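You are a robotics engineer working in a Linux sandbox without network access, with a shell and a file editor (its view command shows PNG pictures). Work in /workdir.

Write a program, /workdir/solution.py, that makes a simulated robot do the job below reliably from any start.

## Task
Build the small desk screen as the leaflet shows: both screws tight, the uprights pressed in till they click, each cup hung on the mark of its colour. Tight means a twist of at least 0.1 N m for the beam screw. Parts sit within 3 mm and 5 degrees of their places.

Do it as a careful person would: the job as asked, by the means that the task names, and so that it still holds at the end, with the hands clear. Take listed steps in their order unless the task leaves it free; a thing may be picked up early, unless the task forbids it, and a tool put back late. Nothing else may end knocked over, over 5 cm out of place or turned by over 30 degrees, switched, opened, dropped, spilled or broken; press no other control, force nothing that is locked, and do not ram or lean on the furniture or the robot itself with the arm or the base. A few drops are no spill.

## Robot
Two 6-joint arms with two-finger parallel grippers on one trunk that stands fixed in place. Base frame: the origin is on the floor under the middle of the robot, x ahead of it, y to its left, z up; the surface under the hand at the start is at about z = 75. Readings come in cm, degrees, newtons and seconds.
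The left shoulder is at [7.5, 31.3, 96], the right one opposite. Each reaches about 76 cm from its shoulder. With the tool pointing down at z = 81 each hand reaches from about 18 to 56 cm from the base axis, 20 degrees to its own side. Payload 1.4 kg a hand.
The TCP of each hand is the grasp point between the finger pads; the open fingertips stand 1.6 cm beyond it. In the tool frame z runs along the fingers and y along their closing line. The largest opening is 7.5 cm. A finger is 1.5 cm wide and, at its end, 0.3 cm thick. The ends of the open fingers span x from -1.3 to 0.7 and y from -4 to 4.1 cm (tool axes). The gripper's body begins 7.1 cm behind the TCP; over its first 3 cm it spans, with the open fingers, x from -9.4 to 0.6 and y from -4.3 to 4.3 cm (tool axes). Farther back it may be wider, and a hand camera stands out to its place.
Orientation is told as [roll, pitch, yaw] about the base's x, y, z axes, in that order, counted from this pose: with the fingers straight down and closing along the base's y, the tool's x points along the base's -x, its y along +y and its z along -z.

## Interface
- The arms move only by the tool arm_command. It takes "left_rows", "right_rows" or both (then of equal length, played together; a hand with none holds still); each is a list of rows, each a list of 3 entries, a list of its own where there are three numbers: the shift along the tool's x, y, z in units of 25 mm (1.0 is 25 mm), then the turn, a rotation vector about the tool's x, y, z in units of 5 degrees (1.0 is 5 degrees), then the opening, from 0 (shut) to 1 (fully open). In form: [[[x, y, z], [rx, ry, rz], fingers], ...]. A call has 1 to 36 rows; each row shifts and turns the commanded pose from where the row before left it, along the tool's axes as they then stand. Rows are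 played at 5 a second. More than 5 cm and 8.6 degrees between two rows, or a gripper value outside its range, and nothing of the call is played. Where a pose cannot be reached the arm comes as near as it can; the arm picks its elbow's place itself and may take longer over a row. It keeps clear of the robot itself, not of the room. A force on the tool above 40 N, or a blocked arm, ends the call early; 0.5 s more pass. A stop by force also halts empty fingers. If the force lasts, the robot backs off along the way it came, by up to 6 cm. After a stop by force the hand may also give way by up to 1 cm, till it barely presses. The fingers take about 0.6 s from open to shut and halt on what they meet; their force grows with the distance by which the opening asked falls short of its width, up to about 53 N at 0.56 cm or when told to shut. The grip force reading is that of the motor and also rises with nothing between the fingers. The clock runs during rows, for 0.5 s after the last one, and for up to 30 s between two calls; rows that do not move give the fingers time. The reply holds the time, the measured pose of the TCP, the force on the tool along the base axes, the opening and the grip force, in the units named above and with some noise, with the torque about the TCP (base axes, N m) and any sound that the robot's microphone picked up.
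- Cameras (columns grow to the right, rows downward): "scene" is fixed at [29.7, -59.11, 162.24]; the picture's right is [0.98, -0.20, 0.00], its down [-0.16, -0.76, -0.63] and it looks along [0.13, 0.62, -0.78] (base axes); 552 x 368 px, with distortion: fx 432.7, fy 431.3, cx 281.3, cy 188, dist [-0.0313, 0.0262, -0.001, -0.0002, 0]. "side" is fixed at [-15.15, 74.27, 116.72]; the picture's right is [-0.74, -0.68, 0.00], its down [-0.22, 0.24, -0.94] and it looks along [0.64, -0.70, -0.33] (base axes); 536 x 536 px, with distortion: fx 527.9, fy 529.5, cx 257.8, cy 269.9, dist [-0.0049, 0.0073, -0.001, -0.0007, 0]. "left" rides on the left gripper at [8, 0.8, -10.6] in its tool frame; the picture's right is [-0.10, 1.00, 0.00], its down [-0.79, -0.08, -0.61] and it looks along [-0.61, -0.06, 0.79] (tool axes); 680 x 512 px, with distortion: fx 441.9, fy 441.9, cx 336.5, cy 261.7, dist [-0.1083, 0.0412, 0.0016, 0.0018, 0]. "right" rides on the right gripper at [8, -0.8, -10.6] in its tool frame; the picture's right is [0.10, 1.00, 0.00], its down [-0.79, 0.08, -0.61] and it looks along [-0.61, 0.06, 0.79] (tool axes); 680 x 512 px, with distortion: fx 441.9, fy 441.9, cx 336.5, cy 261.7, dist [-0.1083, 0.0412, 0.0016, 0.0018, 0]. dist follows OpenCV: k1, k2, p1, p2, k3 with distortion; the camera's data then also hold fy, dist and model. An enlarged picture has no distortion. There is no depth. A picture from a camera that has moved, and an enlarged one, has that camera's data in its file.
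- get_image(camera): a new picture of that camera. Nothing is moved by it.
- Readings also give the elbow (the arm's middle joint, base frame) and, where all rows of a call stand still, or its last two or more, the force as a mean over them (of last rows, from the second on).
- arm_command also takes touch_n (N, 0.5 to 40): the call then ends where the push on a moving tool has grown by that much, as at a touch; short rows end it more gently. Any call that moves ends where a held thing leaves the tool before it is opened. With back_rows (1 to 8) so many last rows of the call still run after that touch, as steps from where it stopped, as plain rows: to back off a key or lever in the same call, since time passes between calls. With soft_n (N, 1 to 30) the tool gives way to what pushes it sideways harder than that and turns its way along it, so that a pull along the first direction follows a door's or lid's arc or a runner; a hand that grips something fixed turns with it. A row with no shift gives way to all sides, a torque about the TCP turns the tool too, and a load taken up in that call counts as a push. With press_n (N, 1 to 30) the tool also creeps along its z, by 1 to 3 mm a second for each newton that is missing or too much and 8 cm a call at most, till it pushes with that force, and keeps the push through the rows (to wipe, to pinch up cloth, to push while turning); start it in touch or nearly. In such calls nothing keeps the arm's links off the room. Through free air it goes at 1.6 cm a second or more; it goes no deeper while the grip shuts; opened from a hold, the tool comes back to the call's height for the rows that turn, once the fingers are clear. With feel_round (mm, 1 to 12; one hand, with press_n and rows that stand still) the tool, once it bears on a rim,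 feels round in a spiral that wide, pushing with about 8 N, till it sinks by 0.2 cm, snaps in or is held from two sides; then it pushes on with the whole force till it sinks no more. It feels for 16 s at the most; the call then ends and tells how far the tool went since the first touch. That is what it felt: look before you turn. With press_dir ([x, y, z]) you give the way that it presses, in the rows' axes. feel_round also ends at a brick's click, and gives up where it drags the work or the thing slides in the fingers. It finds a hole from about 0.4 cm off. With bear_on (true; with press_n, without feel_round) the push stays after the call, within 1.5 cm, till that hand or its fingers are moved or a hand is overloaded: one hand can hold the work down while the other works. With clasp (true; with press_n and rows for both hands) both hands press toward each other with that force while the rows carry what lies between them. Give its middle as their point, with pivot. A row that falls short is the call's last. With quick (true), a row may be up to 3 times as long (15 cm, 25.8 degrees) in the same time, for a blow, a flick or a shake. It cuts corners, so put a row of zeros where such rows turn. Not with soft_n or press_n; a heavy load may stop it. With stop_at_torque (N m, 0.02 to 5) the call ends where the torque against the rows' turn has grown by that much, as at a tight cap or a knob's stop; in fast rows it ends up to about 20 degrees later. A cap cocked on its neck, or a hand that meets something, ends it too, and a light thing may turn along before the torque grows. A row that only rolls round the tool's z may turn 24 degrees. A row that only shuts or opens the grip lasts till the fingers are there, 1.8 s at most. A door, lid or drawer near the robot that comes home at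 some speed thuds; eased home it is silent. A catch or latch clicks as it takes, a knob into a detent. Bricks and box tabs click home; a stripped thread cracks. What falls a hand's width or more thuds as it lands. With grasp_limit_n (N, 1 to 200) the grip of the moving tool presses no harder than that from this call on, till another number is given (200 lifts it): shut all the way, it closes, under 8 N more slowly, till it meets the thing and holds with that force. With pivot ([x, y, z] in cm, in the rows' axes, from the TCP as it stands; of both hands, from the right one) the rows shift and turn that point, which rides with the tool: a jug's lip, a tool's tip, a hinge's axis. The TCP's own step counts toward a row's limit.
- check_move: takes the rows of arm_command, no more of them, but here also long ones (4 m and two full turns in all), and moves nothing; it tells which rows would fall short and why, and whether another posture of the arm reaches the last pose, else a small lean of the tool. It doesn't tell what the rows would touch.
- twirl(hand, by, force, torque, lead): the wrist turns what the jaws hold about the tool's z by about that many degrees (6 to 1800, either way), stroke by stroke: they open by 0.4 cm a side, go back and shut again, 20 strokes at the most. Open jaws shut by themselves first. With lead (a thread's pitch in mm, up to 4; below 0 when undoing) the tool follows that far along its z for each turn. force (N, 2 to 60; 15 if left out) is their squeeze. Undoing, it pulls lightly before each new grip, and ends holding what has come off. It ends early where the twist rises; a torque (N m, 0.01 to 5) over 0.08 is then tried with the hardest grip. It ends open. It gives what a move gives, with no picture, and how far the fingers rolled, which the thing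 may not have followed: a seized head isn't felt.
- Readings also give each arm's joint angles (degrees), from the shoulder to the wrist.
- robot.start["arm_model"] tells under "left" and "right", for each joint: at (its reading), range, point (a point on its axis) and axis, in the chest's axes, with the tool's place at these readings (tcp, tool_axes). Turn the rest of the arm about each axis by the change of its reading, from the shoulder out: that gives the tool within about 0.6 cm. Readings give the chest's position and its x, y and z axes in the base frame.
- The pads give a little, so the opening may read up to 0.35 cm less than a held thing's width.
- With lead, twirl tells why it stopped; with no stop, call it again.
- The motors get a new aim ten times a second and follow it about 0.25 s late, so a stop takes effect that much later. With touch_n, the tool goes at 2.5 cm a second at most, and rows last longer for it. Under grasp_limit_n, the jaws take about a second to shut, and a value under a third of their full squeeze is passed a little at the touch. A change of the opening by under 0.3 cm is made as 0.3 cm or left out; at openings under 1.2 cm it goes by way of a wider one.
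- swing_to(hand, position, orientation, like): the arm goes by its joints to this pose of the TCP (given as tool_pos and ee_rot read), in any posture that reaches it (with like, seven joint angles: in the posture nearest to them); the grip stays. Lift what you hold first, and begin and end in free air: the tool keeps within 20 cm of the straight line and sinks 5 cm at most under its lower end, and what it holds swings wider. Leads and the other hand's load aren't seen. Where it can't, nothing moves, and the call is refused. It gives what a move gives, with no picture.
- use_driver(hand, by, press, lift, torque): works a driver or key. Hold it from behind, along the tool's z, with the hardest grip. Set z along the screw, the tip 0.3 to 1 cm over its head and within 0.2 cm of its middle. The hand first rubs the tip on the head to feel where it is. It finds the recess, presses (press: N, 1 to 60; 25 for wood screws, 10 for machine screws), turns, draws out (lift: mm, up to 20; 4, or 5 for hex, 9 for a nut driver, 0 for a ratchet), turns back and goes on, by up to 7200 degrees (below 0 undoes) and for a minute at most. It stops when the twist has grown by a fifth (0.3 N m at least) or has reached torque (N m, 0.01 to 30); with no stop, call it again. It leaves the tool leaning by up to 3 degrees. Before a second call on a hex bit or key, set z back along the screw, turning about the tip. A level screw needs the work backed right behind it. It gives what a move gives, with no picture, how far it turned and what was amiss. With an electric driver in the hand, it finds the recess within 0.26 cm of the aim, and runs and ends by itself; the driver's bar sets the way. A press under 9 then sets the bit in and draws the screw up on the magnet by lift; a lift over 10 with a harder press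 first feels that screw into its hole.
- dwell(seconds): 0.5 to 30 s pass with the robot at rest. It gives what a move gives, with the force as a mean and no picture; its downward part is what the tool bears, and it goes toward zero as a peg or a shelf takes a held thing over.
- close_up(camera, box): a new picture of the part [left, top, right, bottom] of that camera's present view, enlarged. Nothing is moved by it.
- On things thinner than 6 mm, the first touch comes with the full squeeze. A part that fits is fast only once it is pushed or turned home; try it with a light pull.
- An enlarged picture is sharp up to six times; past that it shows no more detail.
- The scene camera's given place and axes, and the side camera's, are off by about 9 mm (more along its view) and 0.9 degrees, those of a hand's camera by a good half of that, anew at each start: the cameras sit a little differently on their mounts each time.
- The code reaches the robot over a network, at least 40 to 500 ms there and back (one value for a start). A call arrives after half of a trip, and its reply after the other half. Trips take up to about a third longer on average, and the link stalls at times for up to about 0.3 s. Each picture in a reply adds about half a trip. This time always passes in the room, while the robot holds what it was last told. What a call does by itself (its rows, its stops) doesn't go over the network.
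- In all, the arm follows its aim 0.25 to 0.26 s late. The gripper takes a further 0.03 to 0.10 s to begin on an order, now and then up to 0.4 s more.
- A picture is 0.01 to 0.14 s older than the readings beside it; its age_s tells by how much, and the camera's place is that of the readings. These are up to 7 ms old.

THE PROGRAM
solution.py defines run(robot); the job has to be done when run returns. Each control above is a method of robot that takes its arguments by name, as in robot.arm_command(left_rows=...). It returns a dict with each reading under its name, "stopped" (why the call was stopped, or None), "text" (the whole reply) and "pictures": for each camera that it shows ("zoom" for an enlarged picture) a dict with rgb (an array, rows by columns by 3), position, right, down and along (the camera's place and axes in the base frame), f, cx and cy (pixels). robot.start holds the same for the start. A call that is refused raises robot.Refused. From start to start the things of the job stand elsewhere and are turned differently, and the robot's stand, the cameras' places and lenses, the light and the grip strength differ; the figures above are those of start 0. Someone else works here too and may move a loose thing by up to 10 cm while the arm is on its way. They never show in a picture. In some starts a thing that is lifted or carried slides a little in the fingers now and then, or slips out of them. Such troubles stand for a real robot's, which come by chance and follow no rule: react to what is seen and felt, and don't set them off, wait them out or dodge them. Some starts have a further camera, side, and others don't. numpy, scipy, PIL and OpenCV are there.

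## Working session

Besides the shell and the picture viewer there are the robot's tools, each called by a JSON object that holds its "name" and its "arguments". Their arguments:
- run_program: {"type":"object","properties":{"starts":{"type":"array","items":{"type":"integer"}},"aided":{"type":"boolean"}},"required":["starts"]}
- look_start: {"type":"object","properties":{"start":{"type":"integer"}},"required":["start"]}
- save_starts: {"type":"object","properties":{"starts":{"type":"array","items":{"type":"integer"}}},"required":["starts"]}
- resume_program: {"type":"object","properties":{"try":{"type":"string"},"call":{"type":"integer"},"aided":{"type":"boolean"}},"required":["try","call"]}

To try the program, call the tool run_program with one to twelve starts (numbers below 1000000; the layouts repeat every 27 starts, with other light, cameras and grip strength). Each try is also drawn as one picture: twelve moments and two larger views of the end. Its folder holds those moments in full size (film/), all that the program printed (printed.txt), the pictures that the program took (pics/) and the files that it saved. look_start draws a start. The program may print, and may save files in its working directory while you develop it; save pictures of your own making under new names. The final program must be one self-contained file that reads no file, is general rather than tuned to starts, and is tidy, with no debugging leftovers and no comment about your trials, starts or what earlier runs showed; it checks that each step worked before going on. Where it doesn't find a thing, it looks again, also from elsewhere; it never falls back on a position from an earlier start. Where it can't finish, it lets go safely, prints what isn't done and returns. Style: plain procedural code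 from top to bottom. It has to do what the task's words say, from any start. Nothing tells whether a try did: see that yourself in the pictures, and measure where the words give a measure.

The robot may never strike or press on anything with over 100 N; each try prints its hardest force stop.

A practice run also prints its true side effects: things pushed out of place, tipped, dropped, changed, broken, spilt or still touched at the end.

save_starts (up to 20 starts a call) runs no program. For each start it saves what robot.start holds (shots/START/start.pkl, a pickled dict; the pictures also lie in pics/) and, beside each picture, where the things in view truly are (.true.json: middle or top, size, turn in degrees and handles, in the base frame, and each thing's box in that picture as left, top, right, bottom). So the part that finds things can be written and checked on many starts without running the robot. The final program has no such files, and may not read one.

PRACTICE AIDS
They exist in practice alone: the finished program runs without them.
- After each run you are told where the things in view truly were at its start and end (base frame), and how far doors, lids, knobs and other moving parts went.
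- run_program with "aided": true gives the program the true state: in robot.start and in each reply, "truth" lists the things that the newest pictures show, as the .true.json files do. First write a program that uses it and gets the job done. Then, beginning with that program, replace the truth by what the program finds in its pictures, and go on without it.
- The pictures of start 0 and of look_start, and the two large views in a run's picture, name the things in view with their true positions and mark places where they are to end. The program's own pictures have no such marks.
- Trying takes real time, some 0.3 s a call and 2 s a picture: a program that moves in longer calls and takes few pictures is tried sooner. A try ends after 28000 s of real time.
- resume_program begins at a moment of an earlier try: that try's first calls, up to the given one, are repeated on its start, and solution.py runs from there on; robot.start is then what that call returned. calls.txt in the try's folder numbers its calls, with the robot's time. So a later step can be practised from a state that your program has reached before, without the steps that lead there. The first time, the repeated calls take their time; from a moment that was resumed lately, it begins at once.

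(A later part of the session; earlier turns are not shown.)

{"name": "run_program", "arguments": {"starts": [1,2,3,4,5,6,7,8,9,10,11,12], "aided": true}}

```text
start 1: the program ran to its end; ended at 3161 s after 1925 calls; force stops 0; side effects: none; picture: runs/036_start1/film.png
truly, at the start (base frame, cm): screen foot middle [61.5, 7.0, 77.4], turned -90.0 degrees; round spacer middle [72.4, 26.9, 76.5], turned -145.0 degrees; round spacer middle [61.0, 28.6, 76.5], turned -175.0 degrees; short beam middle [40.6, -14.1, 76.2], turned -87.0 degrees; felt slat middle [33.6, 26.3, 77.8], turned -98.0 degrees; felt slat middle [37.4, 25.8, 77.8], turned -98.0 degrees; felt slat middle [29.8, 26.8, 77.8], turned -98.0 degrees; top rail middle [30.8, -11.2, 75.7], turned -103.0 degrees; pen cup middle [49.2, -10.2, 79.4], turned -74.0 degrees; clip cup middle [49.7, -20.4, 77.7], turned -70.0 degrees; note cup middle [53.5, -29.9, 78.4], turned -74.0 degrees; beam screw middle [48.8, 26.0, 77.2], turned 179.0 degrees; grooved upright middle [51.9, 35.5, 84.5], turned -91.0 degrees; beam screw middle [48.8, 22.0, 77.2], turned 179.0 degrees; grooved upright middle [51.8, 29.5, 84.5], turned -91.0 degrees; slat rest middle [33.6, 26.3, 76.0], turned -98.0 degrees
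truly, at the end (base frame, cm): screen foot middle [39.8, 2.0, 77.4], turned -144.0 degrees; round spacer middle [48.0, 7.8, 77.3], turned 137.0 degrees; round spacer middle [31.8, -3.9, 77.3], turned 135.0 degrees; short beam middle [39.8, 2.1, 80.0], turned -144.0 degrees; felt slat middle [39.8, 2.1, 84.1], turned 36.0 degrees; felt slat middle [39.8, 2.0, 88.5], turned -144.0 degrees; felt slat middle [39.8, 2.0, 92.9], turned -144.0 degrees; top rail middle [39.9, 2.1, 96.1], turned -144.0 degrees; pen cup middle [47.3, 9.6, 92.7], turned -144.0 degrees; clip cup middle [38.9, 3.6, 94.5], turned -144.0 degrees; note cup middle [30.5, -2.7, 93.7], turned -144.0 degrees; grooved upright middle [25.9, -8.0, 87.9], turned 37.0 degrees; grooved upright middle [53.8, 12.1, 87.9], turned 36.0 degrees; slat rest middle [33.5, 26.3, 76.0], turned -98.0 degrees; fittings block middle [50.1, 29.3, 76.1], turned -92.0 degrees; cross screwdriver middle [62.3, -28.1, 76.5], turned -83.0 degrees
The desk screen is built.

start 2: the program ran to its end; ended at 2801 s after 1628 calls; force stops 0; side effects: none; picture: runs/036_start2/film.png
truly, at the start (base frame, cm): screen foot middle [61.5, 7.0, 77.4], turned -90.0 degrees; round spacer middle [72.6, 29.4, 76.5], turned -151.0 degrees; round spacer middle [59.9, 32.9, 76.5], turned 162.0 degrees; short beam middle [40.9, -20.2, 76.2], turned -86.0 degrees; felt slat middle [34.2, 32.0, 77.8], turned -83.0 degrees; felt slat middle [38.0, 32.5, 77.8], turned -83.0 degrees; felt slat middle [30.4, 31.6, 77.8], turned -83.0 degrees; top rail middle [32.9, -6.9, 75.7], turned -94.0 degrees; pen cup middle [50.9, -9.2, 79.4], turned -81.0 degrees; clip cup middle [51.2, -18.2, 77.7], turned -94.0 degrees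; note cup middle [51.1, -32.6, 78.4], turned -89.0 degrees; beam screw middle [49.5, 30.5, 77.2], turned 180.0 degrees; grooved upright middle [52.5, 40.0, 84.5], turned -90.0 degrees; beam screw middle [49.5, 26.5, 77.2], turned 180.0 degrees; grooved upright middle [52.5, 34.0, 84.5], turned -90.0 degrees; slat rest middle [34.2, 32.0, 76.0], turned -83.0 degrees
truly, at the end (base frame, cm): screen foot middle [40.3, 2.3, 77.4], turned -136.0 degrees; round spacer middle [33.1, -4.7, 77.3], turned 158.0 degrees; round spacer middle [47.4, 9.3, 77.3], turned -7.0 degrees; short beam middle [40.3, 2.3, 80.0], turned -136.0 degrees; felt slat middle [49.0, -1.3, 75.6], turned 46.0 degrees; felt slat middle [38.0, 32.5, 77.8], turned -83.0 degrees; felt slat middle [30.4, 31.6, 77.8], turned -83.0 degrees; top rail middle [42.8, -47.1, 75.7], turned 173.0 degrees; pen cup middle [38.5, -25.2, 79.4], turned -162.0 degrees; clip cup middle [51.2, -18.2, 77.7], turned -94.0 degrees; note cup middle [51.1, -32.6, 78.4], turned -89.0 degrees; beam screw middle [33.1, -4.7, 80.4], turned 73.0 degrees; grooved upright middle [28.0, -9.7, 87.9], turned 45.0 degrees; beam screw middle [47.4, 9.3, 80.4], turned 65.0 degrees; grooved upright middle [52.6, 14.3, 87.9], turned -136.0 degrees; slat rest middle [34.2, 32.0, 76.0], turned -83.0 degrees
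Not done: brown slat, beige slat, teal slat, rail, pen, clip, note

start 3: the program ran to its end; ended at 3404 s after 2249 calls; force stops 0; side effects: screen note is still touched; picture: runs/036_start3/film.png
truly, at the start (base frame, cm): screen foot middle [61.5, 7.0, 77.4], turned -90.0 degrees; round spacer middle [63.5, 29.6, 76.5], turned 176.0 degrees; round spacer middle [70.5, 43.6, 76.5], turned -171.0 degrees; short beam middle [42.0, -13.4, 76.2], turned -84.0 degrees; felt slat middle [31.5, 28.3, 77.8], turned -91.0 degrees; felt slat middle [35.3, 28.2, 77.8], turned -91.0 degrees; felt slat middle [27.7, 28.4, 77.8], turned -91.0 degrees; top rail middle [29.0, -10.8, 75.7], turned -72.0 degrees; pen cup middle [54.5, -15.1, 79.4], turned -96.0 degrees; clip cup middle [52.4, -22.7, 77.7], turned -96.0 degrees; note cup middle [53.6, -36.1, 78.4], turned -95.0 degrees; grooved upright middle [50.9, 39.7, 84.5], turned -87.0 degrees; grooved upright middle [51.2, 33.7, 84.5], turned -87.0 degrees; slat rest middle [31.5, 28.3, 76.0], turned -91.0 degrees; fittings block middle [49.7, 33.4, 76.1], turned -87.0 degrees; cross screwdriver middle [63.9, -29.4, 76.5], turned -81.0 degrees
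truly, at the end (base frame, cm): screen foot middle [37.9, 1.6, 77.4], turned -135.0 degrees; round spacer middle [30.8, -5.5, 77.3], turned 71.0 degrees; round spacer middle [45.0, 8.5, 77.3], turned 171.0 degrees; short beam middle [37.9, 1.6, 80.0], turned 44.0 degrees; felt slat middle [38.0, 1.7, 84.1], turned -136.0 degrees; felt slat middle [37.8, 1.5, 88.5], turned -136.0 degrees; felt slat middle [37.8, 1.5, 92.9], turned -136.0 degrees; top rail middle [38.0, 1.6, 96.1], turned -136.0 degrees; pen cup middle [44.2, 10.2, 92.7], turned -135.0 degrees; clip cup middle [36.7, 2.9, 94.5], turned -136.0 degrees; note cup middle [28.8, -12.6, 105.2], turned -146.0 degrees; beam screw middle [30.7, -5.5, 80.4], turned 60.0 degrees; grooved upright middle [25.6, -10.4, 87.9], turned 45.0 degrees; grooved upright middle [50.2, 13.6, 87.9], turned -136.0 degrees; slat rest middle [31.6, 28.3, 76.0], turned -92.0 degrees; fittings block middle [49.7, 33.4, 76.1], turned -87.0 degrees
, line 1340, in travel
    arrived = not track(robot, hand, reads)["stopped"]
                  ~~~~~^^^^^^^^^^^^^^^^^^^^
  File "solution.py", line 1164, in track
    reply = play(robot, hand, [first] + aims + [aims[-1], aims[-1] if push.any() else rest_aim(hand, reads[-1])])
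  File "solution.py", line 1138, in play
    reply = take_readings(robot.arm_command(**{hand + "_rows": rows[first:first + 36]}, **options))
                          ~~~~~~~~~~~~~~~~~^^^^^^^^^^^^^^^^^^^^^^^^^^^^^^^^^^^^^^^^^^^^^^^^^^^^^^^
  File "solution.py", line 2406, in f
    if DEV['t']>DEV.get('cap',3400): raise TimeoutError('cap')
                                     ^^^^^^^^^^^^^^^^^^^^^^^^^
TimeoutError: cap

start 4: the program ran to its end; ended at 3075 s after 2050 calls; force stops 2, the hardest at 40 N; side effects: none; picture: runs/036_start4/film.png
truly, at the start (base frame, cm): screen foot middle [61.5, 7.0, 77.4], turned -90.0 degrees; round spacer middle [71.1, 33.2, 76.5], turned -178.0 degrees; round spacer middle [60.2, 36.7, 76.5], turned 161.0 degrees; short beam middle [41.7, -14.0, 76.2], turned -93.0 degrees; felt slat middle [34.3, 28.8, 77.8], turned -85.0 degrees; felt slat middle [38.1, 29.1, 77.8], turned -85.0 degrees; felt slat middle [30.5, 28.5, 77.8], turned -85.0 degrees; top rail middle [27.7, -11.8, 75.7], turned -90.0 degrees; pen cup middle [50.4, -11.6, 79.4], turned -80.0 degrees; clip cup middle [50.3, -20.8, 77.7], turned -109.0 degrees; note cup middle [50.4, -35.5, 78.4], turned -93.0 degrees; beam screw middle [48.5, 30.3, 77.2], turned 176.0 degrees; grooved upright middle [52.1, 39.5, 84.5], turned -94.0 degrees; beam screw middle [48.2, 26.3, 77.2], turned 176.0 degrees; grooved upright middle [51.7, 33.6, 84.5], turned -94.0 degrees; slat rest middle [34.3, 28.8, 76.0], turned -85.0 degrees
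truly, at the end (base frame, cm): screen foot middle [40.6, 3.5, 77.4], turned -139.0 degrees; round spacer middle [48.1, 10.2, 77.3], turned 77.0 degrees; round spacer middle [33.2, -3.1, 77.3], turned 81.0 degrees; short beam middle [48.1, 0.4, 76.2], turned -138.0 degrees; felt slat middle [34.3, 28.8, 77.8], turned -85.0 degrees; felt slat middle [38.1, 29.1, 77.8], turned -85.0 degrees; felt slat middle [30.5, 28.5, 77.8], turned -85.0 degrees; top rail middle [48.2, -47.6, 75.7], turned 179.0 degrees; pen cup middle [39.2, -37.9, 79.4], turned -139.0 degrees; clip cup middle [50.3, -20.8, 77.7], turned -109.0 degrees; note cup middle [50.4, -35.5, 78.4], turned -93.0 degrees; beam screw middle [48.4, 30.3, 77.2], turned 176.0 degrees; grooved upright middle [52.1, 39.5, 84.5], turned -94.0 degrees; beam screw middle [43.5, 13.5, 75.8], turned -58.0 degrees; grooved upright middle [51.7, 33.6, 84.5], turned -94.0 degrees; slat rest middle [34.3, 28.8, 76.0], turned -85.0 degrees
Not done: screw 1, screw 2, upright 1, upright 2, brown slat, beige slat, teal slat, rail, pen, clip, note

start 5: the program ran to its end; ended at 2892 s after 1932 calls; force stops 0; side effects: none; picture: runs/036_start5/film.png
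truly, at the start (base frame, cm): screen foot middle [61.5, 7.0, 77.4], turned -90.0 degrees; round spacer middle [71.9, 22.7, 76.5], turned 170.0 degrees; round spacer middle [68.2, 43.5, 76.5], turned 163.0 degrees; short beam middle [42.7, -10.3, 76.2], turned -89.0 degrees; felt slat middle [36.4, 29.4, 77.8], turned -86.0 degrees; felt slat middle [40.1, 29.7, 77.8], turned -86.0 degrees; felt slat middle [32.6, 29.1, 77.8], turned -86.0 degrees; top rail middle [34.7, -13.5, 75.7], turned -93.0 degrees; pen cup middle [50.5, -0.1, 79.4], turned -121.0 degrees; clip cup middle [50.9, -22.3, 77.7], turned -99.0 degrees; note cup middle [49.6, -34.7, 78.4], turned -98.0 degrees; beam screw middle [48.4, 26.4, 77.2], turned 178.0 degrees; grooved upright middle [51.8, 35.7, 84.5], turned -92.0 degrees; beam screw middle [48.2, 22.4, 77.2], turned 178.0 degrees; grooved upright middle [51.5, 29.7, 84.5], turned -92.0 degrees; slat rest middle [36.4, 29.4, 76.0], turned -86.0 degrees
truly, at the end (base frame, cm): screen foot middle [39.5, 2.3, 77.4], turned -135.0 degrees; round spacer middle [46.6, 9.4, 77.3], turned 165.0 degrees; round spacer middle [32.5, -4.7, 77.3], turned 25.0 degrees; short beam middle [39.5, 2.4, 80.0], turned -135.0 degrees; felt slat middle [39.5, 2.4, 84.1], turned -135.0 degrees; felt slat middle [39.5, 2.4, 88.5], turned -135.0 degrees; felt slat middle [39.4, 2.4, 92.9], turned -135.0 degrees; top rail middle [39.5, 2.4, 96.1], turned -135.0 degrees; pen cup middle [24.7, 24.5, 79.4], turned 172.0 degrees; clip cup middle [50.9, -22.3, 77.7], turned -99.0 degrees; note cup middle [49.6, -34.7, 78.4], turned -98.0 degrees; beam screw middle [32.5, -4.7, 80.4], turned 81.0 degrees; grooved upright middle [27.3, -9.8, 87.9], turned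 45.0 degrees; beam screw middle [46.6, 9.4, 80.4], turned 59.0 degrees; grooved upright middle [51.6, 14.6, 87.9], turned -135.0 degrees; slat rest middle [36.3, 29.4, 76.0], turned -86.0 degrees
Not done: pen, clip, note

start 6: the program ran to its end; ended at 3401 s after 1923 calls; force stops 0; side effects: none; picture: runs/036_start6/film.png
truly, at the start (base frame, cm): screen foot middle [61.5, 7.0, 77.4], turned -90.0 degrees; round spacer middle [68.9, 31.1, 76.5], turned 177.0 degrees; round spacer middle [67.5, 44.7, 76.5], turned 146.0 degrees; short beam middle [42.4, -12.0, 76.2], turned -87.0 degrees; felt slat middle [34.3, 27.6, 77.8], turned -109.0 degrees; felt slat middle [37.9, 26.4, 77.8], turned -109.0 degrees; felt slat middle [30.6, 28.8, 77.8], turned -109.0 degrees; top rail middle [27.6, -10.6, 75.7], turned -75.0 degrees; pen cup middle [51.2, -13.7, 79.4], turned -81.0 degrees; clip cup middle [54.7, -26.7, 77.7], turned -89.0 degrees; note cup middle [54.4, -36.3, 78.4], turned -102.0 degrees; beam screw middle [48.5, 34.5, 77.2], turned 177.0 degrees; grooved upright middle [52.0, 43.8, 84.5], turned -93.0 degrees; beam screw middle [48.3, 30.5, 77.2], turned 177.0 degrees; grooved upright middle [51.7, 37.9, 84.5], turned -93.0 degrees; slat rest middle [34.3, 27.6, 76.0], turned -109.0 degrees
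truly, at the end (base frame, cm): screen foot middle [38.6, 1.8, 77.4], turned -132.0 degrees; round spacer middle [45.4, 9.2, 77.3], turned 84.0 degrees; round spacer middle [31.9, -5.6, 77.3], turned -40.0 degrees; short beam middle [38.6, 1.9, 80.0], turned 48.0 degrees; felt slat middle [38.7, 1.9, 84.1], turned 48.0 degrees; felt slat middle [38.6, 1.8, 88.5], turned -132.0 degrees; felt slat middle [38.6, 1.8, 92.9], turned -132.0 degrees; top rail middle [38.6, 2.0, 96.1], turned -132.0 degrees; pen cup middle [44.3, 11.0, 92.7], turned -132.0 degrees; clip cup middle [37.3, 3.2, 94.5], turned -132.0 degrees; note cup middle [30.4, -4.8, 93.7], turned -132.0 degrees; beam screw middle [32.0, -5.6, 80.4], turned 74.0 degrees; grooved upright middle [27.1, -10.9, 87.9], turned 49.0 degrees; beam screw middle [45.3, 9.2, 80.4], turned 75.0 degrees; grooved upright middle [50.1, 14.7, 87.9], turned -132.0 degrees; slat rest middle [34.3, 27.6, 76.0], turned -108.0 degrees
solution.py", line 1184, in glide
    track(robot, hand, reads[:count], push)
    ~~~~~^^^^^^^^^^^^^^^^^^^^^^^^^^^^^^^^^^
  File "solution.py", line 1164, in track
    reply = play(robot, hand, [first] + aims + [aims[-1], aims[-1] if push.any() else rest_aim(hand, reads[-1])])
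  File "solution.py", line 1138, in play
    reply = take_readings(robot.arm_command(**{hand + "_rows": rows[first:first + 36]}, **options))
                          ~~~~~~~~~~~~~~~~~^^^^^^^^^^^^^^^^^^^^^^^^^^^^^^^^^^^^^^^^^^^^^^^^^^^^^^^
  File "solution.py", line 2406, in f
    if DEV['t']>DEV.get('cap',3400): raise TimeoutError('cap')
                                     ^^^^^^^^^^^^^^^^^^^^^^^^^
TimeoutError: cap

start 7: the program ran to its end; ended at 3407 s after 2098 calls; force stops 1, the hardest at 40 N; side effects: none; picture: runs/036_start7/film.png
truly, at the start (base frame, cm): screen foot middle [61.5, 7.0, 77.4], turned -90.0 degrees; round spacer middle [73.5, 24.2, 76.5], turned 179.0 degrees; round spacer middle [72.2, 41.3, 76.5], turned -168.0 degrees; short beam middle [43.4, -13.0, 76.2], turned -88.0 degrees; felt slat middle [37.9, 30.7, 77.8], turned -92.0 degrees; felt slat middle [41.7, 30.5, 77.8], turned -92.0 degrees; felt slat middle [34.1, 30.8, 77.8], turned -92.0 degrees; top rail middle [28.7, -10.3, 75.7], turned -109.0 degrees; pen cup middle [51.3, -13.9, 79.4], turned -88.0 degrees; clip cup middle [51.2, -20.9, 77.7], turned -92.0 degrees; note cup middle [52.8, -32.0, 78.4], turned -116.0 degrees; beam screw middle [48.8, 31.4, 77.2], turned -175.0 degrees; grooved upright middle [51.0, 41.2, 84.5], turned -85.0 degrees; beam screw middle [49.2, 27.4, 77.2], turned -175.0 degrees; grooved upright middle [51.5, 35.2, 84.5], turned -85.0 degrees; slat rest middle [37.9, 30.7, 76.0], turned -92.0 degrees
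truly, at the end (base frame, cm): screen foot middle [39.2, 2.0, 77.4], turned -139.0 degrees; round spacer middle [31.7, -4.6, 77.3], turned 51.0 degrees; round spacer middle [46.7, 8.7, 77.3], turned 60.0 degrees; short beam middle [39.2, 2.0, 80.0], turned -139.0 degrees; felt slat middle [39.1, 2.0, 84.1], turned -139.0 degrees; felt slat middle [41.7, 30.5, 77.8], turned -92.0 degrees; felt slat middle [34.1, 30.8, 77.8], turned -92.0 degrees; top rail middle [39.5, -37.0, 75.7], turned 137.0 degrees; pen cup middle [32.6, -43.7, 79.4], turned -131.0 degrees; clip cup middle [51.2, -20.9, 77.7], turned -92.0 degrees; note cup middle [52.8, -32.0, 78.4], turned -116.0 degrees; beam screw middle [31.7, -4.6, 80.4], turned 91.0 degrees; grooved upright middle [26.3, -9.4, 87.9], turned 42.0 degrees; beam screw middle [46.7, 8.6, 80.4], turned 65.0 degrees; grooved upright middle [52.1, 13.4, 87.9], turned -139.0 degrees; slat rest middle [37.8, 30.7, 76.0], turned -92.0 degrees
, line 1340, in travel
    arrived = not track(robot, hand, reads)["stopped"]
                  ~~~~~^^^^^^^^^^^^^^^^^^^^
  File "solution.py", line 1164, in track
    reply = play(robot, hand, [first] + aims + [aims[-1], aims[-1] if push.any() else rest_aim(hand, reads[-1])])
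  File "solution.py", line 1138, in play
    reply = take_readings(robot.arm_command(**{hand + "_rows": rows[first:first + 36]}, **options))
                          ~~~~~~~~~~~~~~~~~^^^^^^^^^^^^^^^^^^^^^^^^^^^^^^^^^^^^^^^^^^^^^^^^^^^^^^^
  File "solution.py", line 2406, in f
    if DEV['t']>DEV.get('cap',3400): raise TimeoutError('cap')
                                     ^^^^^^^^^^^^^^^^^^^^^^^^^
TimeoutError: cap

start 8: the program ran to its end; ended at 3401 s after 1980 calls; force stops 0; side effects: screen pen is still touched; picture: runs/036_start8/film.png
truly, at the start (base frame, cm): screen foot middle [61.5, 7.0, 77.4], turned -90.0 degrees; round spacer middle [62.2, 32.3, 76.5], turned 158.0 degrees; round spacer middle [67.6, 44.8, 76.5], turned 157.0 degrees; short beam middle [42.0, -9.9, 76.2], turned -95.0 degrees; felt slat middle [35.3, 30.0, 77.8], turned -82.0 degrees; felt slat middle [39.1, 30.5, 77.8], turned -82.0 degrees; felt slat middle [31.5, 29.4, 77.8], turned -82.0 degrees; top rail middle [32.8, -17.3, 75.7], turned -84.0 degrees; pen cup middle [51.3, -13.6, 79.4], turned -94.0 degrees; clip cup middle [51.4, -22.8, 77.7], turned -89.0 degrees; note cup middle [53.6, -34.5, 78.4], turned -97.0 degrees; beam screw middle [49.0, 32.7, 77.2], turned -177.0 degrees; grooved upright middle [51.4, 42.4, 84.5], turned -87.0 degrees; beam screw middle [49.2, 28.7, 77.2], turned -177.0 degrees; grooved upright middle [51.7, 36.4, 84.5], turned -87.0 degrees; slat rest middle [35.3, 30.0, 76.0], turned -82.0 degrees
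truly, at the end (base frame, cm): screen foot middle [38.6, 3.7, 77.4], turned -137.0 degrees; round spacer middle [46.0, 10.5, 77.3], turned 9.0 degrees; round spacer middle [31.3, -3.2, 77.3], turned 112.0 degrees; short beam middle [38.7, 3.7, 80.0], turned 43.0 degrees; felt slat middle [38.7, 3.7, 84.1], turned 43.0 degrees; felt slat middle [38.6, 3.6, 88.5], turned -137.0 degrees; felt slat middle [38.6, 3.6, 92.9], turned -137.0 degrees; top rail middle [38.7, 3.8, 96.1], turned -137.0 degrees; pen cup middle [45.2, 12.3, 95.1], turned -137.0 degrees; clip cup middle [51.4, -22.8, 77.7], turned -89.0 degrees; note cup middle [53.6, -34.5, 78.4], turned -97.0 degrees; beam screw middle [31.3, -3.1, 80.4], turned 66.0 degrees; grooved upright middle [26.1, -8.0, 87.9], turned 43.0 degrees; beam screw middle [45.9, 10.5, 80.4], turned 68.0 degrees; grooved upright middle [51.3, 15.4, 87.9], turned -137.0 degrees; slat rest middle [35.2, 30.0, 76.0], turned -82.0 degrees
^^^^^^^^^^^^^
  File "solution.py", line 1194, in pulse
    play(robot, hand, [rest + tap * (1 - ELBOW), rest] + [rest, rest + tap * ELBOW, rest] * bool(tap @ ELBOW))
    ~~~~^^^^^^^^^^^^^^^^^^^^^^^^^^^^^^^^^^^^^^^^^^^^^^^^^^^^^^^^^^^^^^^^^^^^^^^^^^^^^^^^^^^^^^^^^^^^^^^^^^^^^^
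  File "solution.py", line 1138, in play
    reply = take_readings(robot.arm_command(**{hand + "_rows": rows[first:first + 36]}, **options))
                          ~~~~~~~~~~~~~~~~~^^^^^^^^^^^^^^^^^^^^^^^^^^^^^^^^^^^^^^^^^^^^^^^^^^^^^^^
  File "solution.py", line 2406, in f
    if DEV['t']>DEV.get('cap',3400): raise TimeoutError('cap')
                                     ^^^^^^^^^^^^^^^^^^^^^^^^^
TimeoutError: cap

start 9: the program ran to its end; ended at 3383 s after 1923 calls; force stops 0; side effects: none; picture: runs/036_start9/film.png
truly, at the start (base frame, cm): screen foot middle [62.0, 8.5, 77.4], turned -90.0 degrees; round spacer middle [63.3, 30.6, 76.5], turned -169.0 degrees; round spacer middle [51.4, 44.0, 76.5], turned 169.0 degrees; short beam middle [41.6, -20.5, 76.2], turned -87.0 degrees; felt slat middle [31.8, 26.7, 77.8], turned -111.0 degrees; felt slat middle [35.4, 25.4, 77.8], turned -111.0 degrees; felt slat middle [28.3, 28.1, 77.8], turned -111.0 degrees; top rail middle [33.2, -20.3, 75.7], turned -86.0 degrees; pen cup middle [51.7, -8.7, 79.4], turned -99.0 degrees; clip cup middle [52.2, -17.8, 77.7], turned -103.0 degrees; note cup middle [50.7, -35.5, 78.4], turned -93.0 degrees; grooved upright middle [52.1, 36.3, 84.5], turned -90.0 degrees; grooved upright middle [52.2, 30.3, 84.5], turned -90.0 degrees; slat rest middle [31.8, 26.7, 76.0], turned -111.0 degrees; fittings block middle [50.7, 30.0, 76.1], turned -90.0 degrees
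truly, at the end (base frame, cm): screen foot middle [40.0, 1.2, 77.4], turned -140.0 degrees; round spacer middle [32.3, -5.3, 77.3], turned 133.0 degrees; round spacer middle [47.6, 7.5, 77.3], turned -7.0 degrees; short beam middle [39.9, 1.2, 80.0], turned -140.0 degrees; felt slat middle [39.9, 1.1, 84.1], turned -140.0 degrees; felt slat middle [39.9, 1.1, 88.5], turned 40.0 degrees; felt slat middle [39.9, 1.1, 92.9], turned 40.0 degrees; top rail middle [39.9, 1.1, 96.1], turned -140.0 degrees; pen cup middle [46.8, 9.2, 92.7], turned -140.0 degrees; clip cup middle [38.8, 2.5, 94.5], turned -140.0 degrees; note cup middle [30.8, -4.4, 93.7], turned -140.0 degrees; grooved upright middle [26.7, -9.9, 87.9], turned 40.0 degrees; grooved upright middle [53.0, 12.3, 87.9], turned -140.0 degrees; slat rest middle [31.8, 26.7, 76.0], turned -111.0 degrees; fittings block middle [50.2, 30.1, 76.1], turned -92.0 degrees; cross screwdriver middle [63.0, -29.7, 76.5], turned -102.0 degrees
The desk screen is built.

start 10: the program ran to its end; ended at 3401 s after 2095 calls; force stops 0; side effects: screen clip is still touched; picture: runs/036_start10/film.png
truly, at the start (base frame, cm): screen foot middle [61.5, 12.0, 77.4], turned -90.0 degrees; round spacer middle [70.0, 36.5, 76.5], turned -168.0 degrees; round spacer middle [59.8, 42.7, 76.5], turned -166.0 degrees; short beam middle [42.2, -10.3, 76.2], turned -84.0 degrees; felt slat middle [28.7, 28.5, 77.8], turned -91.0 degrees; felt slat middle [32.5, 28.4, 77.8], turned -91.0 degrees; felt slat middle [24.9, 28.6, 77.8], turned -91.0 degrees; top rail middle [29.6, -9.2, 75.7], turned -98.0 degrees; pen cup middle [51.4, -7.8, 79.4], turned -93.0 degrees; clip cup middle [51.9, -15.7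, 77.7], turned -92.0 degrees; note cup middle [51.4, -25.3, 78.4], turned -98.0 degrees; beam screw middle [48.6, 32.7, 77.2], turned 177.0 degrees; grooved upright middle [52.2, 42.0, 84.5], turned -93.0 degrees; beam screw middle [48.4, 28.7, 77.2], turned 177.0 degrees; grooved upright middle [51.8, 36.0, 84.5], turned -93.0 degrees; slat rest middle [28.7, 28.5, 76.0], turned -91.0 degrees
truly, at the end (base frame, cm): screen foot middle [38.1, 3.5, 77.4], turned -130.0 degrees; round spacer middle [44.6, 11.1, 77.3], turned 84.0 degrees; round spacer middle [31.7, -4.1, 77.3], turned -172.0 degrees; short beam middle [38.2, 3.6, 80.0], turned 50.0 degrees; felt slat middle [38.2, 3.6, 84.1], turned -130.0 degrees; felt slat middle [38.2, 3.5, 88.5], turned -130.0 degrees; felt slat middle [38.2, 3.5, 92.9], turned -130.0 degrees; top rail middle [38.2, 3.5, 96.1], turned -130.0 degrees; pen cup middle [43.6, 12.7, 92.7], turned -130.0 degrees; clip cup middle [36.8, 4.6, 96.3], turned -131.0 degrees; note cup middle [51.4, -25.3, 78.4], turned -98.0 degrees; beam screw middle [31.7, -4.1, 80.4], turned 55.0 degrees; grooved upright middle [27.0, -9.5, 87.9], turned 50.0 degrees; beam screw middle [44.6, 11.1, 80.4], turned 65.0 degrees; grooved upright middle [49.3, 16.7, 87.9], turned -131.0 degrees; slat rest middle [28.5, 28.5, 76.0], turned -91.0 degrees
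^^^^^^^^^^^^^
  File "solution.py", line 1194, in pulse
    play(robot, hand, [rest + tap * (1 - ELBOW), rest] + [rest, rest + tap * ELBOW, rest] * bool(tap @ ELBOW))
    ~~~~^^^^^^^^^^^^^^^^^^^^^^^^^^^^^^^^^^^^^^^^^^^^^^^^^^^^^^^^^^^^^^^^^^^^^^^^^^^^^^^^^^^^^^^^^^^^^^^^^^^^^^
  File "solution.py", line 1138, in play
    reply = take_readings(robot.arm_command(**{hand + "_rows": rows[first:first + 36]}, **options))
                          ~~~~~~~~~~~~~~~~~^^^^^^^^^^^^^^^^^^^^^^^^^^^^^^^^^^^^^^^^^^^^^^^^^^^^^^^
  File "solution.py", line 2406, in f
    if DEV['t']>DEV.get('cap',3400): raise TimeoutError('cap')
                                     ^^^^^^^^^^^^^^^^^^^^^^^^^
TimeoutError: cap

start 11: the program ran to its end; ended at 1917 s after 1200 calls; force stops 0; side effects: none; picture: runs/036_start11/film.png
truly, at the start (base frame, cm): screen foot middle [61.5, 7.0, 77.4], turned -90.0 degrees; round spacer middle [64.5, 29.2, 76.5], turned -155.0 degrees; round spacer middle [70.2, 38.6, 76.5], turned 154.0 degrees; short beam middle [42.8, -12.4, 76.2], turned -88.0 degrees; felt slat middle [34.8, 26.5, 77.8], turned -98.0 degrees; felt slat middle [38.5, 26.0, 77.8], turned -98.0 degrees; felt slat middle [31.0, 27.0, 77.8], turned -98.0 degrees; top rail middle [27.8, -12.6, 75.7], turned -93.0 degrees; pen cup middle [51.5, -11.2, 79.4], turned -85.0 degrees; clip cup middle [51.1, -21.3, 77.7], turned -76.0 degrees; note cup middle [52.6, -30.2, 78.4], turned -98.0 degrees; beam screw middle [48.5, 31.4, 77.2], turned 176.0 degrees; grooved upright middle [52.3, 40.7, 84.5], turned -94.0 degrees; grooved upright middle [51.8, 34.7, 84.5], turned -94.0 degrees; slat rest middle [34.8, 26.5, 76.0], turned -98.0 degrees; fittings block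 middle [50.3, 34.5, 76.1], turned -94.0 degrees
truly, at the end (base frame, cm): screen foot middle [38.6, 1.0, 77.4], turned -138.0 degrees; round spacer middle [46.0, 7.6, 77.3], turned -166.0 degrees; round spacer middle [31.1, -5.7, 77.3], turned 71.0 degrees; short beam middle [38.6, 1.0, 80.0], turned -138.0 degrees; felt slat middle [35.4, -9.2, 76.3], turned -140.0 degrees; felt slat middle [38.5, 26.0, 77.8], turned -98.0 degrees; felt slat middle [31.0, 27.0, 77.8], turned -98.0 degrees; top rail middle [39.2, -40.4, 75.7], turned 153.0 degrees; pen cup middle [31.8, -46.9, 79.4], turned -164.0 degrees; clip cup middle [51.1, -21.3, 77.7], turned -76.0 degrees; note cup middle [52.6, -30.2, 78.4], turned -98.0 degrees; grooved upright middle [25.7, -10.4, 87.9], turned 43.0 degrees; grooved upright middle [51.4, 12.5, 87.9], turned -139.0 degrees; slat rest middle [34.7, 26.5, 76.0], turned -98.0 degrees; fittings block middle [50.3, 34.6, 76.1], turned -94.0 degrees; cross screwdriver middle [60.7, -29.3, 76.5], turned -84.0 degrees
Not done: brown slat, beige slat, teal slat, rail, pen, clip, note

start 12: the program ran to its end; ended at 3254 s after 1961 calls; force stops 0; side effects: none; picture: runs/036_start12/film.png
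truly, at the start (base frame, cm): screen foot middle [61.6, 5.2, 77.4], turned -91.0 degrees; round spacer middle [66.7, 27.7, 76.5], turned 164.0 degrees; round spacer middle [73.8, 41.6, 76.5], turned 163.0 degrees; short beam middle [42.0, -12.8, 76.2], turned -83.0 degrees; felt slat middle [37.2, 30.4, 77.8], turned -84.0 degrees; felt slat middle [40.9, 30.8, 77.8], turned -84.0 degrees; felt slat middle [33.4, 30.0, 77.8], turned -84.0 degrees; top rail middle [27.0, -11.4, 75.7], turned -96.0 degrees; pen cup middle [51.4, -14.1, 79.4], turned -92.0 degrees; clip cup middle [53.0, -22.3, 77.7], turned -90.0 degrees; note cup middle [53.8, -35.0, 78.4], turned -99.0 degrees; beam screw middle [49.0, 29.6, 77.2], turned -180.0 degrees; grooved upright middle [51.9, 39.1, 84.5], turned -90.0 degrees; beam screw middle [49.0, 25.6, 77.2], turned -180.0 degrees; grooved upright middle [51.9, 33.1, 84.5], turned -90.0 degrees; slat rest middle [37.2, 30.4, 76.0], turned -84.0 degrees
truly, at the end (base frame, cm): screen foot middle [37.2, 2.0, 77.4], turned -141.0 degrees; round spacer middle [29.4, -4.3, 77.3], turned 53.0 degrees; round spacer middle [45.0, 8.2, 77.3], turned 137.0 degrees; short beam middle [37.2, 2.0, 80.0], turned 39.0 degrees; felt slat middle [37.2, 2.0, 84.1], turned 39.0 degrees; felt slat middle [37.1, 1.9, 88.5], turned 39.0 degrees; felt slat middle [37.2, 2.0, 92.9], turned -141.0 degrees; top rail middle [37.3, 2.0, 96.1], turned -141.0 degrees; pen cup middle [44.3, 10.0, 92.7], turned -141.0 degrees; clip cup middle [36.2, 3.5, 94.5], turned -141.0 degrees; note cup middle [28.1, -3.3, 93.7], turned -141.0 degrees; beam screw middle [29.4, -4.3, 80.4], turned 56.0 degrees; grooved upright middle [23.8, -8.8, 87.9], turned 40.0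 degrees; beam screw middle [45.0, 8.2, 80.4], turned 64.0 degrees; grooved upright middle [50.5, 12.9, 87.9], turned -141.0 degrees; slat rest middle [37.2, 30.4, 76.0], turned -84.0 degrees
The desk screen is built.
```

```bash
cd /workdir/runs; cat ../dev/tv; for s in 1 2 3 4 5 6 7 8 9 10 11 12; do echo "== $s"; grep -a "CHECKPOINT" 036_start$s/trace.txt | grep -av "entered\|in_screw" | awk '{printf "%s%s:%d ", $2, ($3=="call"?"":$3), $(NF-2)} END {print "cpu", $NF}' | sed 's/done_//g'; grep -a "^PUT.*False\|DROPPED\|FIND AGAIN\|FOUND\|STOPPED\|REFUSED\|OUT OF REACH\|GLIDE CUT" 036_start$s/trace.txt | cut -c1-110 | head -20; done
```

```text
#!/bin/bash
# compact trace view: tv NNN[_startS] [extra grep -v]
grep -hv "follow\|SHOW\|pulse${2:+\\|$2}" /workdir/runs/$1*/trace.txt | sed 's/ sd .*//' | awk '/settle/{n++; last=$0; next} {if(n){print last, n; n=0} print}' | cut -c1-${W:-170}
== 1
survey:81 parked_rail:141 parked_beam:201 parked_pen:258 haul:390 spacer1:502 spacer2:648 beam:757 screw1:1212 screw2:1658 upright1:1801 upright2:1923 brownslat:2145 beigeslat:2374 tealslat:2553 rail:2677 pen:2830 clip:3030 note:3152 cpu 389.34
FIND AGAIN spacer 2 [61.22 28.45 75.00]
FOUND spacer 2 True [64.43 19.27 75.00] 0.00 ((foot [0.20 -0.13 0.01] 0.50 0) (rail [0.25 -0.15 -0.00] -0.09 0
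PUT spacer 2 False ((spacer 2 [0.33 -0.23 0.00] -0.00 0))
STOPPED left stopped in row 4 (left hand): the held thing left the tool; the commanded pose is now the measure
GLIDE CUT right 3 8
== 2
survey:63 parked_rail:131 parked_beam:183 parked_pen:230 haul:400 spacer1:514 spacer2:626 beam:804 screw1:1295 screw2:1755 upright1:1857 upright2:1976 cpu 175.16
PUT brown slat False ((brown slat [-0.28 0.40 -0.06] 0.75 0))
PUT brown slat False ((brown slat [-0.39 0.26 -0.10] 1.01 0))
PUT brown slat False ((brown slat [-0.89 0.41 0.05] 0.71 12))
GLIDE CUT right 3 8
OUT OF REACH right [49.20 55.20 13.32 94.30 -13.87 -1.18] -19.64
OUT OF REACH right [49.20 55.20 13.32 94.30 -13.87 -1.18] -19.64
OUT OF REACH right [49.20 55.20 13.32 94.30 -13.87 -1.18] -19.64
PUT brown slat False ((brown slat [-1.00 0.59 0.07] 0.88 14))
GLIDE CUT right 1 4
FIND AGAIN brown slat [49.85 -2.67 75.00]
FOUND brown slat True [46.88 0.68 75.60] 90.00 ((foot [-0.60 0.37 0.02] 0.49 0) (pen [-0.55 0.30 -0.00] 0.19 0
PUT brown slat False ((brown slat [-0.53 0.46 -0.00] 0.40 90))
PUT brown slat False ((brown slat [-0.53 0.46 -0.00] 0.40 90))
== 3
survey:59 parked_rail:116 dropped_beam:171 parked_beam:181 parked_pen:241 parked_beam:304 haul:482 spacer1:583 spacer2:675 beam:785 screw1:1218 screw2:1732 upright1:1831 upright2:1962 brownslat:2192 beigeslat:2818 tealslat:3012 rail:3123 pen:3244 clip:3353 cpu 471.93
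STOPPED left stopped in row 7 (left hand): the held thing left the tool; the commanded pose is now the measure
DROPPED beam 0.00 [47.84 -11.95 91.24] ({'name': 'screen foot', 'centre': [61.5, 7.0, 77.4], 'size': [34.0, 10
FIND AGAIN beam [47.93 -12.15 91.44]
FOUND beam True [44.02 -12.44 75.00] 0.00 ((foot [0.37 0.59 0.00] 0.32 0) (rail [0.63 0.47 0.00] 0.35 0) (clip
STOPPED left stopped in row 4 (left hand): the held thing left the tool; the commanded pose is now the measure
STOPPED left stopped in row 8 (left hand): the held thing left the tool; the commanded pose is now the measure
PUT beige slat False ((beige slat [0.40 0.39 -0.03] -0.00 3))
PUT beige slat False ((beige slat [0.47 0.55 -0.17] 1.02 0))
== 4
survey:83 parked_rail:152 parked_beam:201 parked_pen:254 haul:419 spacer1:562 spacer2:679 beam:871 cpu 95.36
STOPPED left stopped in row 1 (left hand): the force on the tool passed its limit at 40 N (the readings are fr
STOPPED left stopped in row 2 (left hand): the force on the tool passed its limit at 40 N (the readings are fr
PUT screw 1 False ((screw 1 [4.02 -4.26 4.38] 0.00 57))
PUT screw 1 False ((screw 1 [3.95 -4.13 4.36] 0.00 57))
PUT screw 1 False ((screw 1 [4.03 -4.04 4.26] 0.00 57))
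PUT screw 1 False ((screw 1 [4.07 -4.03 4.25] 0.00 57))
PUT screw 1 False ((screw 1 [4.02 -4.02 4.26] -0.00 57))
PUT screw 1 False ((screw 1 [3.72 -4.18 4.36] 0.00 57))
== 5
survey:50 parked_rail:110 parked_beam:184 parked_pen:233 haul:428 spacer1:527 spacer2:633 beam:741 screw1:1204 screw2:1597 upright1:1719 upright2:1835 brownslat:2121 beigeslat:2332 tealslat:2762 rail:2868 cpu 403.34
STOPPED left stopped in row 5 (left hand): the held thing left the tool; the commanded pose is now the measure
PUT teal slat False ((teal slat [0.60 -0.14 -0.25] 0.32 12))
OUT OF REACH right [41.58 55.45 13.30 98.51 7.78 1.28] -22.83
OUT OF REACH right [41.58 55.45 13.30 98.51 7.78 1.28] -22.83
OUT OF REACH right [41.58 55.45 13.30 98.51 7.78 1.28] -22.83
PUT teal slat False ((teal slat [0.63 -0.22 -0.18] 0.38 12))
STOPPED left out of reach
PUT pen False ((pen [0.52 0.12 0.01] 0.02 0))
STOPPED left out of reach
PUT pen False ((pen [0.52 0.12 0.01] 0.02 0))
STOPPED left out of reach
PUT pen False ((pen [0.52 0.12 0.01] 0.02 0))
STOPPED left out of reach
PUT pen False ((pen [0.52 0.12 0.01] 0.02 0))
STOPPED left out of reach
PUT pen False ((pen [0.52 0.12 0.01] 0.02 0))
STOPPED left out of reach
PUT pen False ((pen [0.52 0.12 0.01] 0.02 0))
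== 6
survey:64 parked_rail:126 parked_beam:213 parked_pen:262 haul:408 spacer1:558 spacer2:676 beam:789 screw1:1239 screw2:1709 upright1:1835 upright2:1957 brownslat:2369 beigeslat:2656 tealslat:2875 rail:3045 pen:3169 clip:3299 cpu 423.46
PUT spacer 1 False ((spacer 1 [-0.08 0.76 0.01] 0.00 0))
== 7
survey:72 parked_rail:132 dropped_beam:177 parked_beam:189 dropped_pen:228 parked_pen:240 dropped_beam:299 parked_beam:317 parked_pen:386 parked_beam:447 haul:603 spacer1:724 spacer2:839 dropped_beam:885 beam:1016 screw1:1460 screw2:1938 upright1:2070 upright2:2201 brownslat:3396 cpu 412.62
STOPPED left stopped in row 7 (left hand): the held thing left the tool; the commanded pose is now the measure
DROPPED beam 0.00 [43.06 -11.41 86.44] ({'name': 'screen foot', 'centre': [61.5, 7.0, 77.4], 'size': [34.0, 10
FIND AGAIN beam [43.03 -11.45 86.45]
FOUND beam True [41.97 -11.30 75.00] 0.00 ((foot [-0.99 0.16 -0.00] 0.02 0) (rail [-1.05 0.08 0.01] 0.45 0) (p
STOPPED right stopped in row 5 (right hand): the held thing left the tool; the commanded pose is now the measu
DROPPED pen 0.94 [51.01 -13.52 79.00] ({'name': 'screen foot', 'centre': [61.5, 7.0, 77.4], 'size': [34.0, 10.
FIND AGAIN pen [50.94 -13.53 79.03]
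FOUND pen True [51.55 -12.67 75.00] 0.00 ((foot [-0.90 0.13 -0.00] -0.02 0) (rail [-0.99 0.06 0.01] 0.48 0) (c
STOPPED left stopped in row 8 (left hand): the held thing left the tool; the commanded pose is now the measure
DROPPED beam 0.00 [42.51 -9.21 82.61] ({'name': 'screen foot', 'centre': [61.5, 7.0, 77.4], 'size': [34.0, 10.
FIND AGAIN beam [42.62 -9.36 82.82]
FOUND beam True [41.86 -9.17 75.00] 0.00 ((foot [-0.88 0.09 -0.01] 0.00 0) (rail [-0.94 0.02 0.01] 0.45 0) (cl
STOPPED right stopped in row 6 (right hand): the arm was blocked; the commanded pose is now the measured one
STOPPED right stopped in row 8 (right hand): the arm was blocked; the commanded pose is now the measured one
STOPPED right stopped in row 8 (right hand): the arm was blocked; the commanded pose is now the measured one
STOPPED left stopped in row 7 (left hand): the held thing left the tool; the commanded pose is now the measure
DROPPED beam 0.00 [50.24 52.20 87.05] ({'name': 'screen foot', 'centre': [39.2, 2.0, 77.4], 'size': [34.0, 10.
FIND AGAIN beam [50.28 52.23 87.11]
FOUND beam True [44.90 54.40 75.00] 0.00 ((foot [-0.92 0.16 0.02] 0.32 0) (rail [-0.96 0.05 -0.00] 0.45 0) (cl
PUT beam False ((beam [-0.90 0.20 0.00] -0.18 0))
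== 8
survey:115 parked_rail:180 parked_beam:262 parked_pen:314 haul:507 spacer1:629 spacer2:744 beam:854 screw1:1342 screw2:2009 upright1:2131 upright2:2267 brownslat:2579 beigeslat:2875 tealslat:3190 rail:3315 cpu 392.04
STOPPED right stopped in row 6 (right hand): the arm was blocked; the commanded pose is now the measured one
STOPPED right stopped in row 7 (right hand): the arm was blocked; the commanded pose is now the measured one
STOPPED right stopped in row 7 (right hand): the arm was blocked; the commanded pose is now the measured one
STOPPED right stopped in row 8 (right hand): the arm was blocked; the commanded pose is now the measured one
STOPPED left stopped in row 2 (left hand): the held thing left the tool; the commanded pose is now the measure
STOPPED left stopped in row 8 (left hand): the held thing left the tool; the commanded pose is now the measure
STOPPED left stopped in row 5 (left hand): the held thing left the tool; the commanded pose is now the measure
STOPPED left stopped in row 6 (left hand): the held thing left the tool; the commanded pose is now the measure
STOPPED left stopped in row 1 (left hand): the held thing left the tool; the commanded pose is now the measure
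STOPPED left stopped in row 4 (left hand): the held thing left the tool; the commanded pose is now the measure
OUT OF REACH left [-45.78 82.07 13.39 89.84 15.84 -99.66] -26.10
OUT OF REACH left [-45.78 82.07 13.39 89.84 15.84 -99.66] -26.10
OUT OF REACH left [-45.78 82.07 13.39 89.84 15.84 -99.66] -26.10
PUT brown slat False ((brown slat [0.17 -0.48 0.28] -0.30 0))
OUT OF REACH left [-26.84 36.20 52.83 90.94 -15.64 69.71] -2.94
OUT OF REACH left [-26.84 36.20 52.83 90.94 -15.64 69.71] -2.94
OUT OF REACH left [-26.84 36.20 52.83 90.94 -15.64 69.71] -2.94
PUT brown slat False ((brown slat [0.17 -0.48 0.28] -0.30 0))
== 9
survey:56 dropped_rail:95 parked_rail:118 parked_beam:172 parked_pen:221 parked_clip:268 parked_rail:342 haul:515 spacer1:620 spacer2:720 beam:884 screw1:1402 screw2:1846 upright1:1985 upright2:2106 brownslat:2356 beigeslat:2605 tealslat:2839 rail:2950 pen:3144 clip:3259 note:3374 cpu 371.91
STOPPED right stopped in row 7 (right hand): the held thing left the tool; the commanded pose is now the measu
DROPPED rail 0.00 [32.04 -20.19 78.88] ({'name': 'screen foot', 'centre': [62.0, 8.5, 77.4], 'size': [34.0, 10
FIND AGAIN rail [32.05 -20.22 78.88]
FOUND rail True [31.91 -20.15 75.00] 0.00 ((foot [-1.39 -0.05 -0.00] -0.16 0) (pen [-1.34 -0.00 -0.00] 0.19 0)
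STOPPED left stopped in row 5 (left hand): the held thing left the tool; the commanded pose is now the measure
FIND AGAIN pen [42.22 -25.42 74.99]
FOUND pen True [42.13 -19.41 74.99] 0.00 ((foot [-1.37 -0.00 0.02] -0.02 0) (beam [-1.33 0.03 0.01] -0.05 0) (
PUT pen False ((pen [-1.37 0.09 -0.01] 0.60 0))
== 10
survey:78 parked_rail:135 parked_beam:218 parked_pen:276 haul:454 spacer1:577 spacer2:686 beam:798 screw1:1340 screw2:1856 upright1:1979 upright2:2104 brownslat:2625 beigeslat:2819 tealslat:3066 rail:3214 pen:3326 cpu 409.21
STOPPED left stopped in row 2 (left hand): the held thing left the tool; the commanded pose is now the measure
STOPPED left stopped in row 2 (left hand): the held thing left the tool; the commanded pose is now the measure
STOPPED left stopped in row 5 (left hand): the held thing left the tool; the commanded pose is now the measure
STOPPED left stopped in row 6 (left hand): the held thing left the tool; the commanded pose is now the measure
STOPPED left stopped in row 2 (left hand): the held thing left the tool; the commanded pose is now the measure
STOPPED left stopped in row 7 (left hand): the held thing left the tool; the commanded pose is now the measure
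PUT brown slat False ((brown slat [0.93 -0.19 -0.11] -0.28 0))
== 11
survey:47 parked_rail:102 parked_beam:162 parked_pen:209 haul:330 spacer1:434 spacer2:562 beam:716 screw1:1133 screw2:1604 upright1:1698 upright2:1804 cpu 188.10
FIND AGAIN spacer 2 [64.76 29.38 75.00]
FOUND spacer 2 True [70.39 38.61 75.00] 0.00 ((foot [0.24 0.11 0.01] -0.22 0) (beam [0.25 0.08 0.00] 0.46 0) (
PUT spacer 2 False ((spacer 2 [0.19 0.01 0.00] -0.00 0))
STOPPED left stopped in row 4 (left hand): the held thing left the tool; the commanded pose is now the measure
FIND AGAIN brown slat [37.14 -11.04 75.00]
FOUND brown slat True [34.10 -7.79 75.60] 90.00 ((foot [0.21 0.03 0.01] -0.19 0) (beam [0.15 0.04 -0.01] -0.24
PUT brown slat False ((brown slat [0.13 -0.26 -0.70] 0.56 73))
PUT brown slat False ((brown slat [0.13 -0.26 -0.70] 0.56 73))
PUT brown slat False ((brown slat [0.13 -0.26 -0.70] 0.56 73))
PUT brown slat False ((brown slat [0.13 -0.26 -0.70] 0.56 73))
PUT brown slat False ((brown slat [0.13 -0.26 -0.70] 0.56 73))
PUT brown slat False ((brown slat [0.13 -0.26 -0.70] 0.56 73))
== 12
survey:70 parked_rail:129 parked_beam:221 parked_pen:273 haul:467 spacer1:580 spacer2:675 beam:778 screw1:1210 screw2:1767 upright1:1889 upright2:2001 brownslat:2238 beigeslat:2499 tealslat:2777 rail:2887 pen:3000 clip:3129 note:3244 cpu 448.15
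STOPPED right stopped in row 6 (right hand): the arm was blocked; the commanded pose is now the measured one
STOPPED right stopped in row 8 (right hand): the arm was blocked; the commanded pose is now the measured one
```

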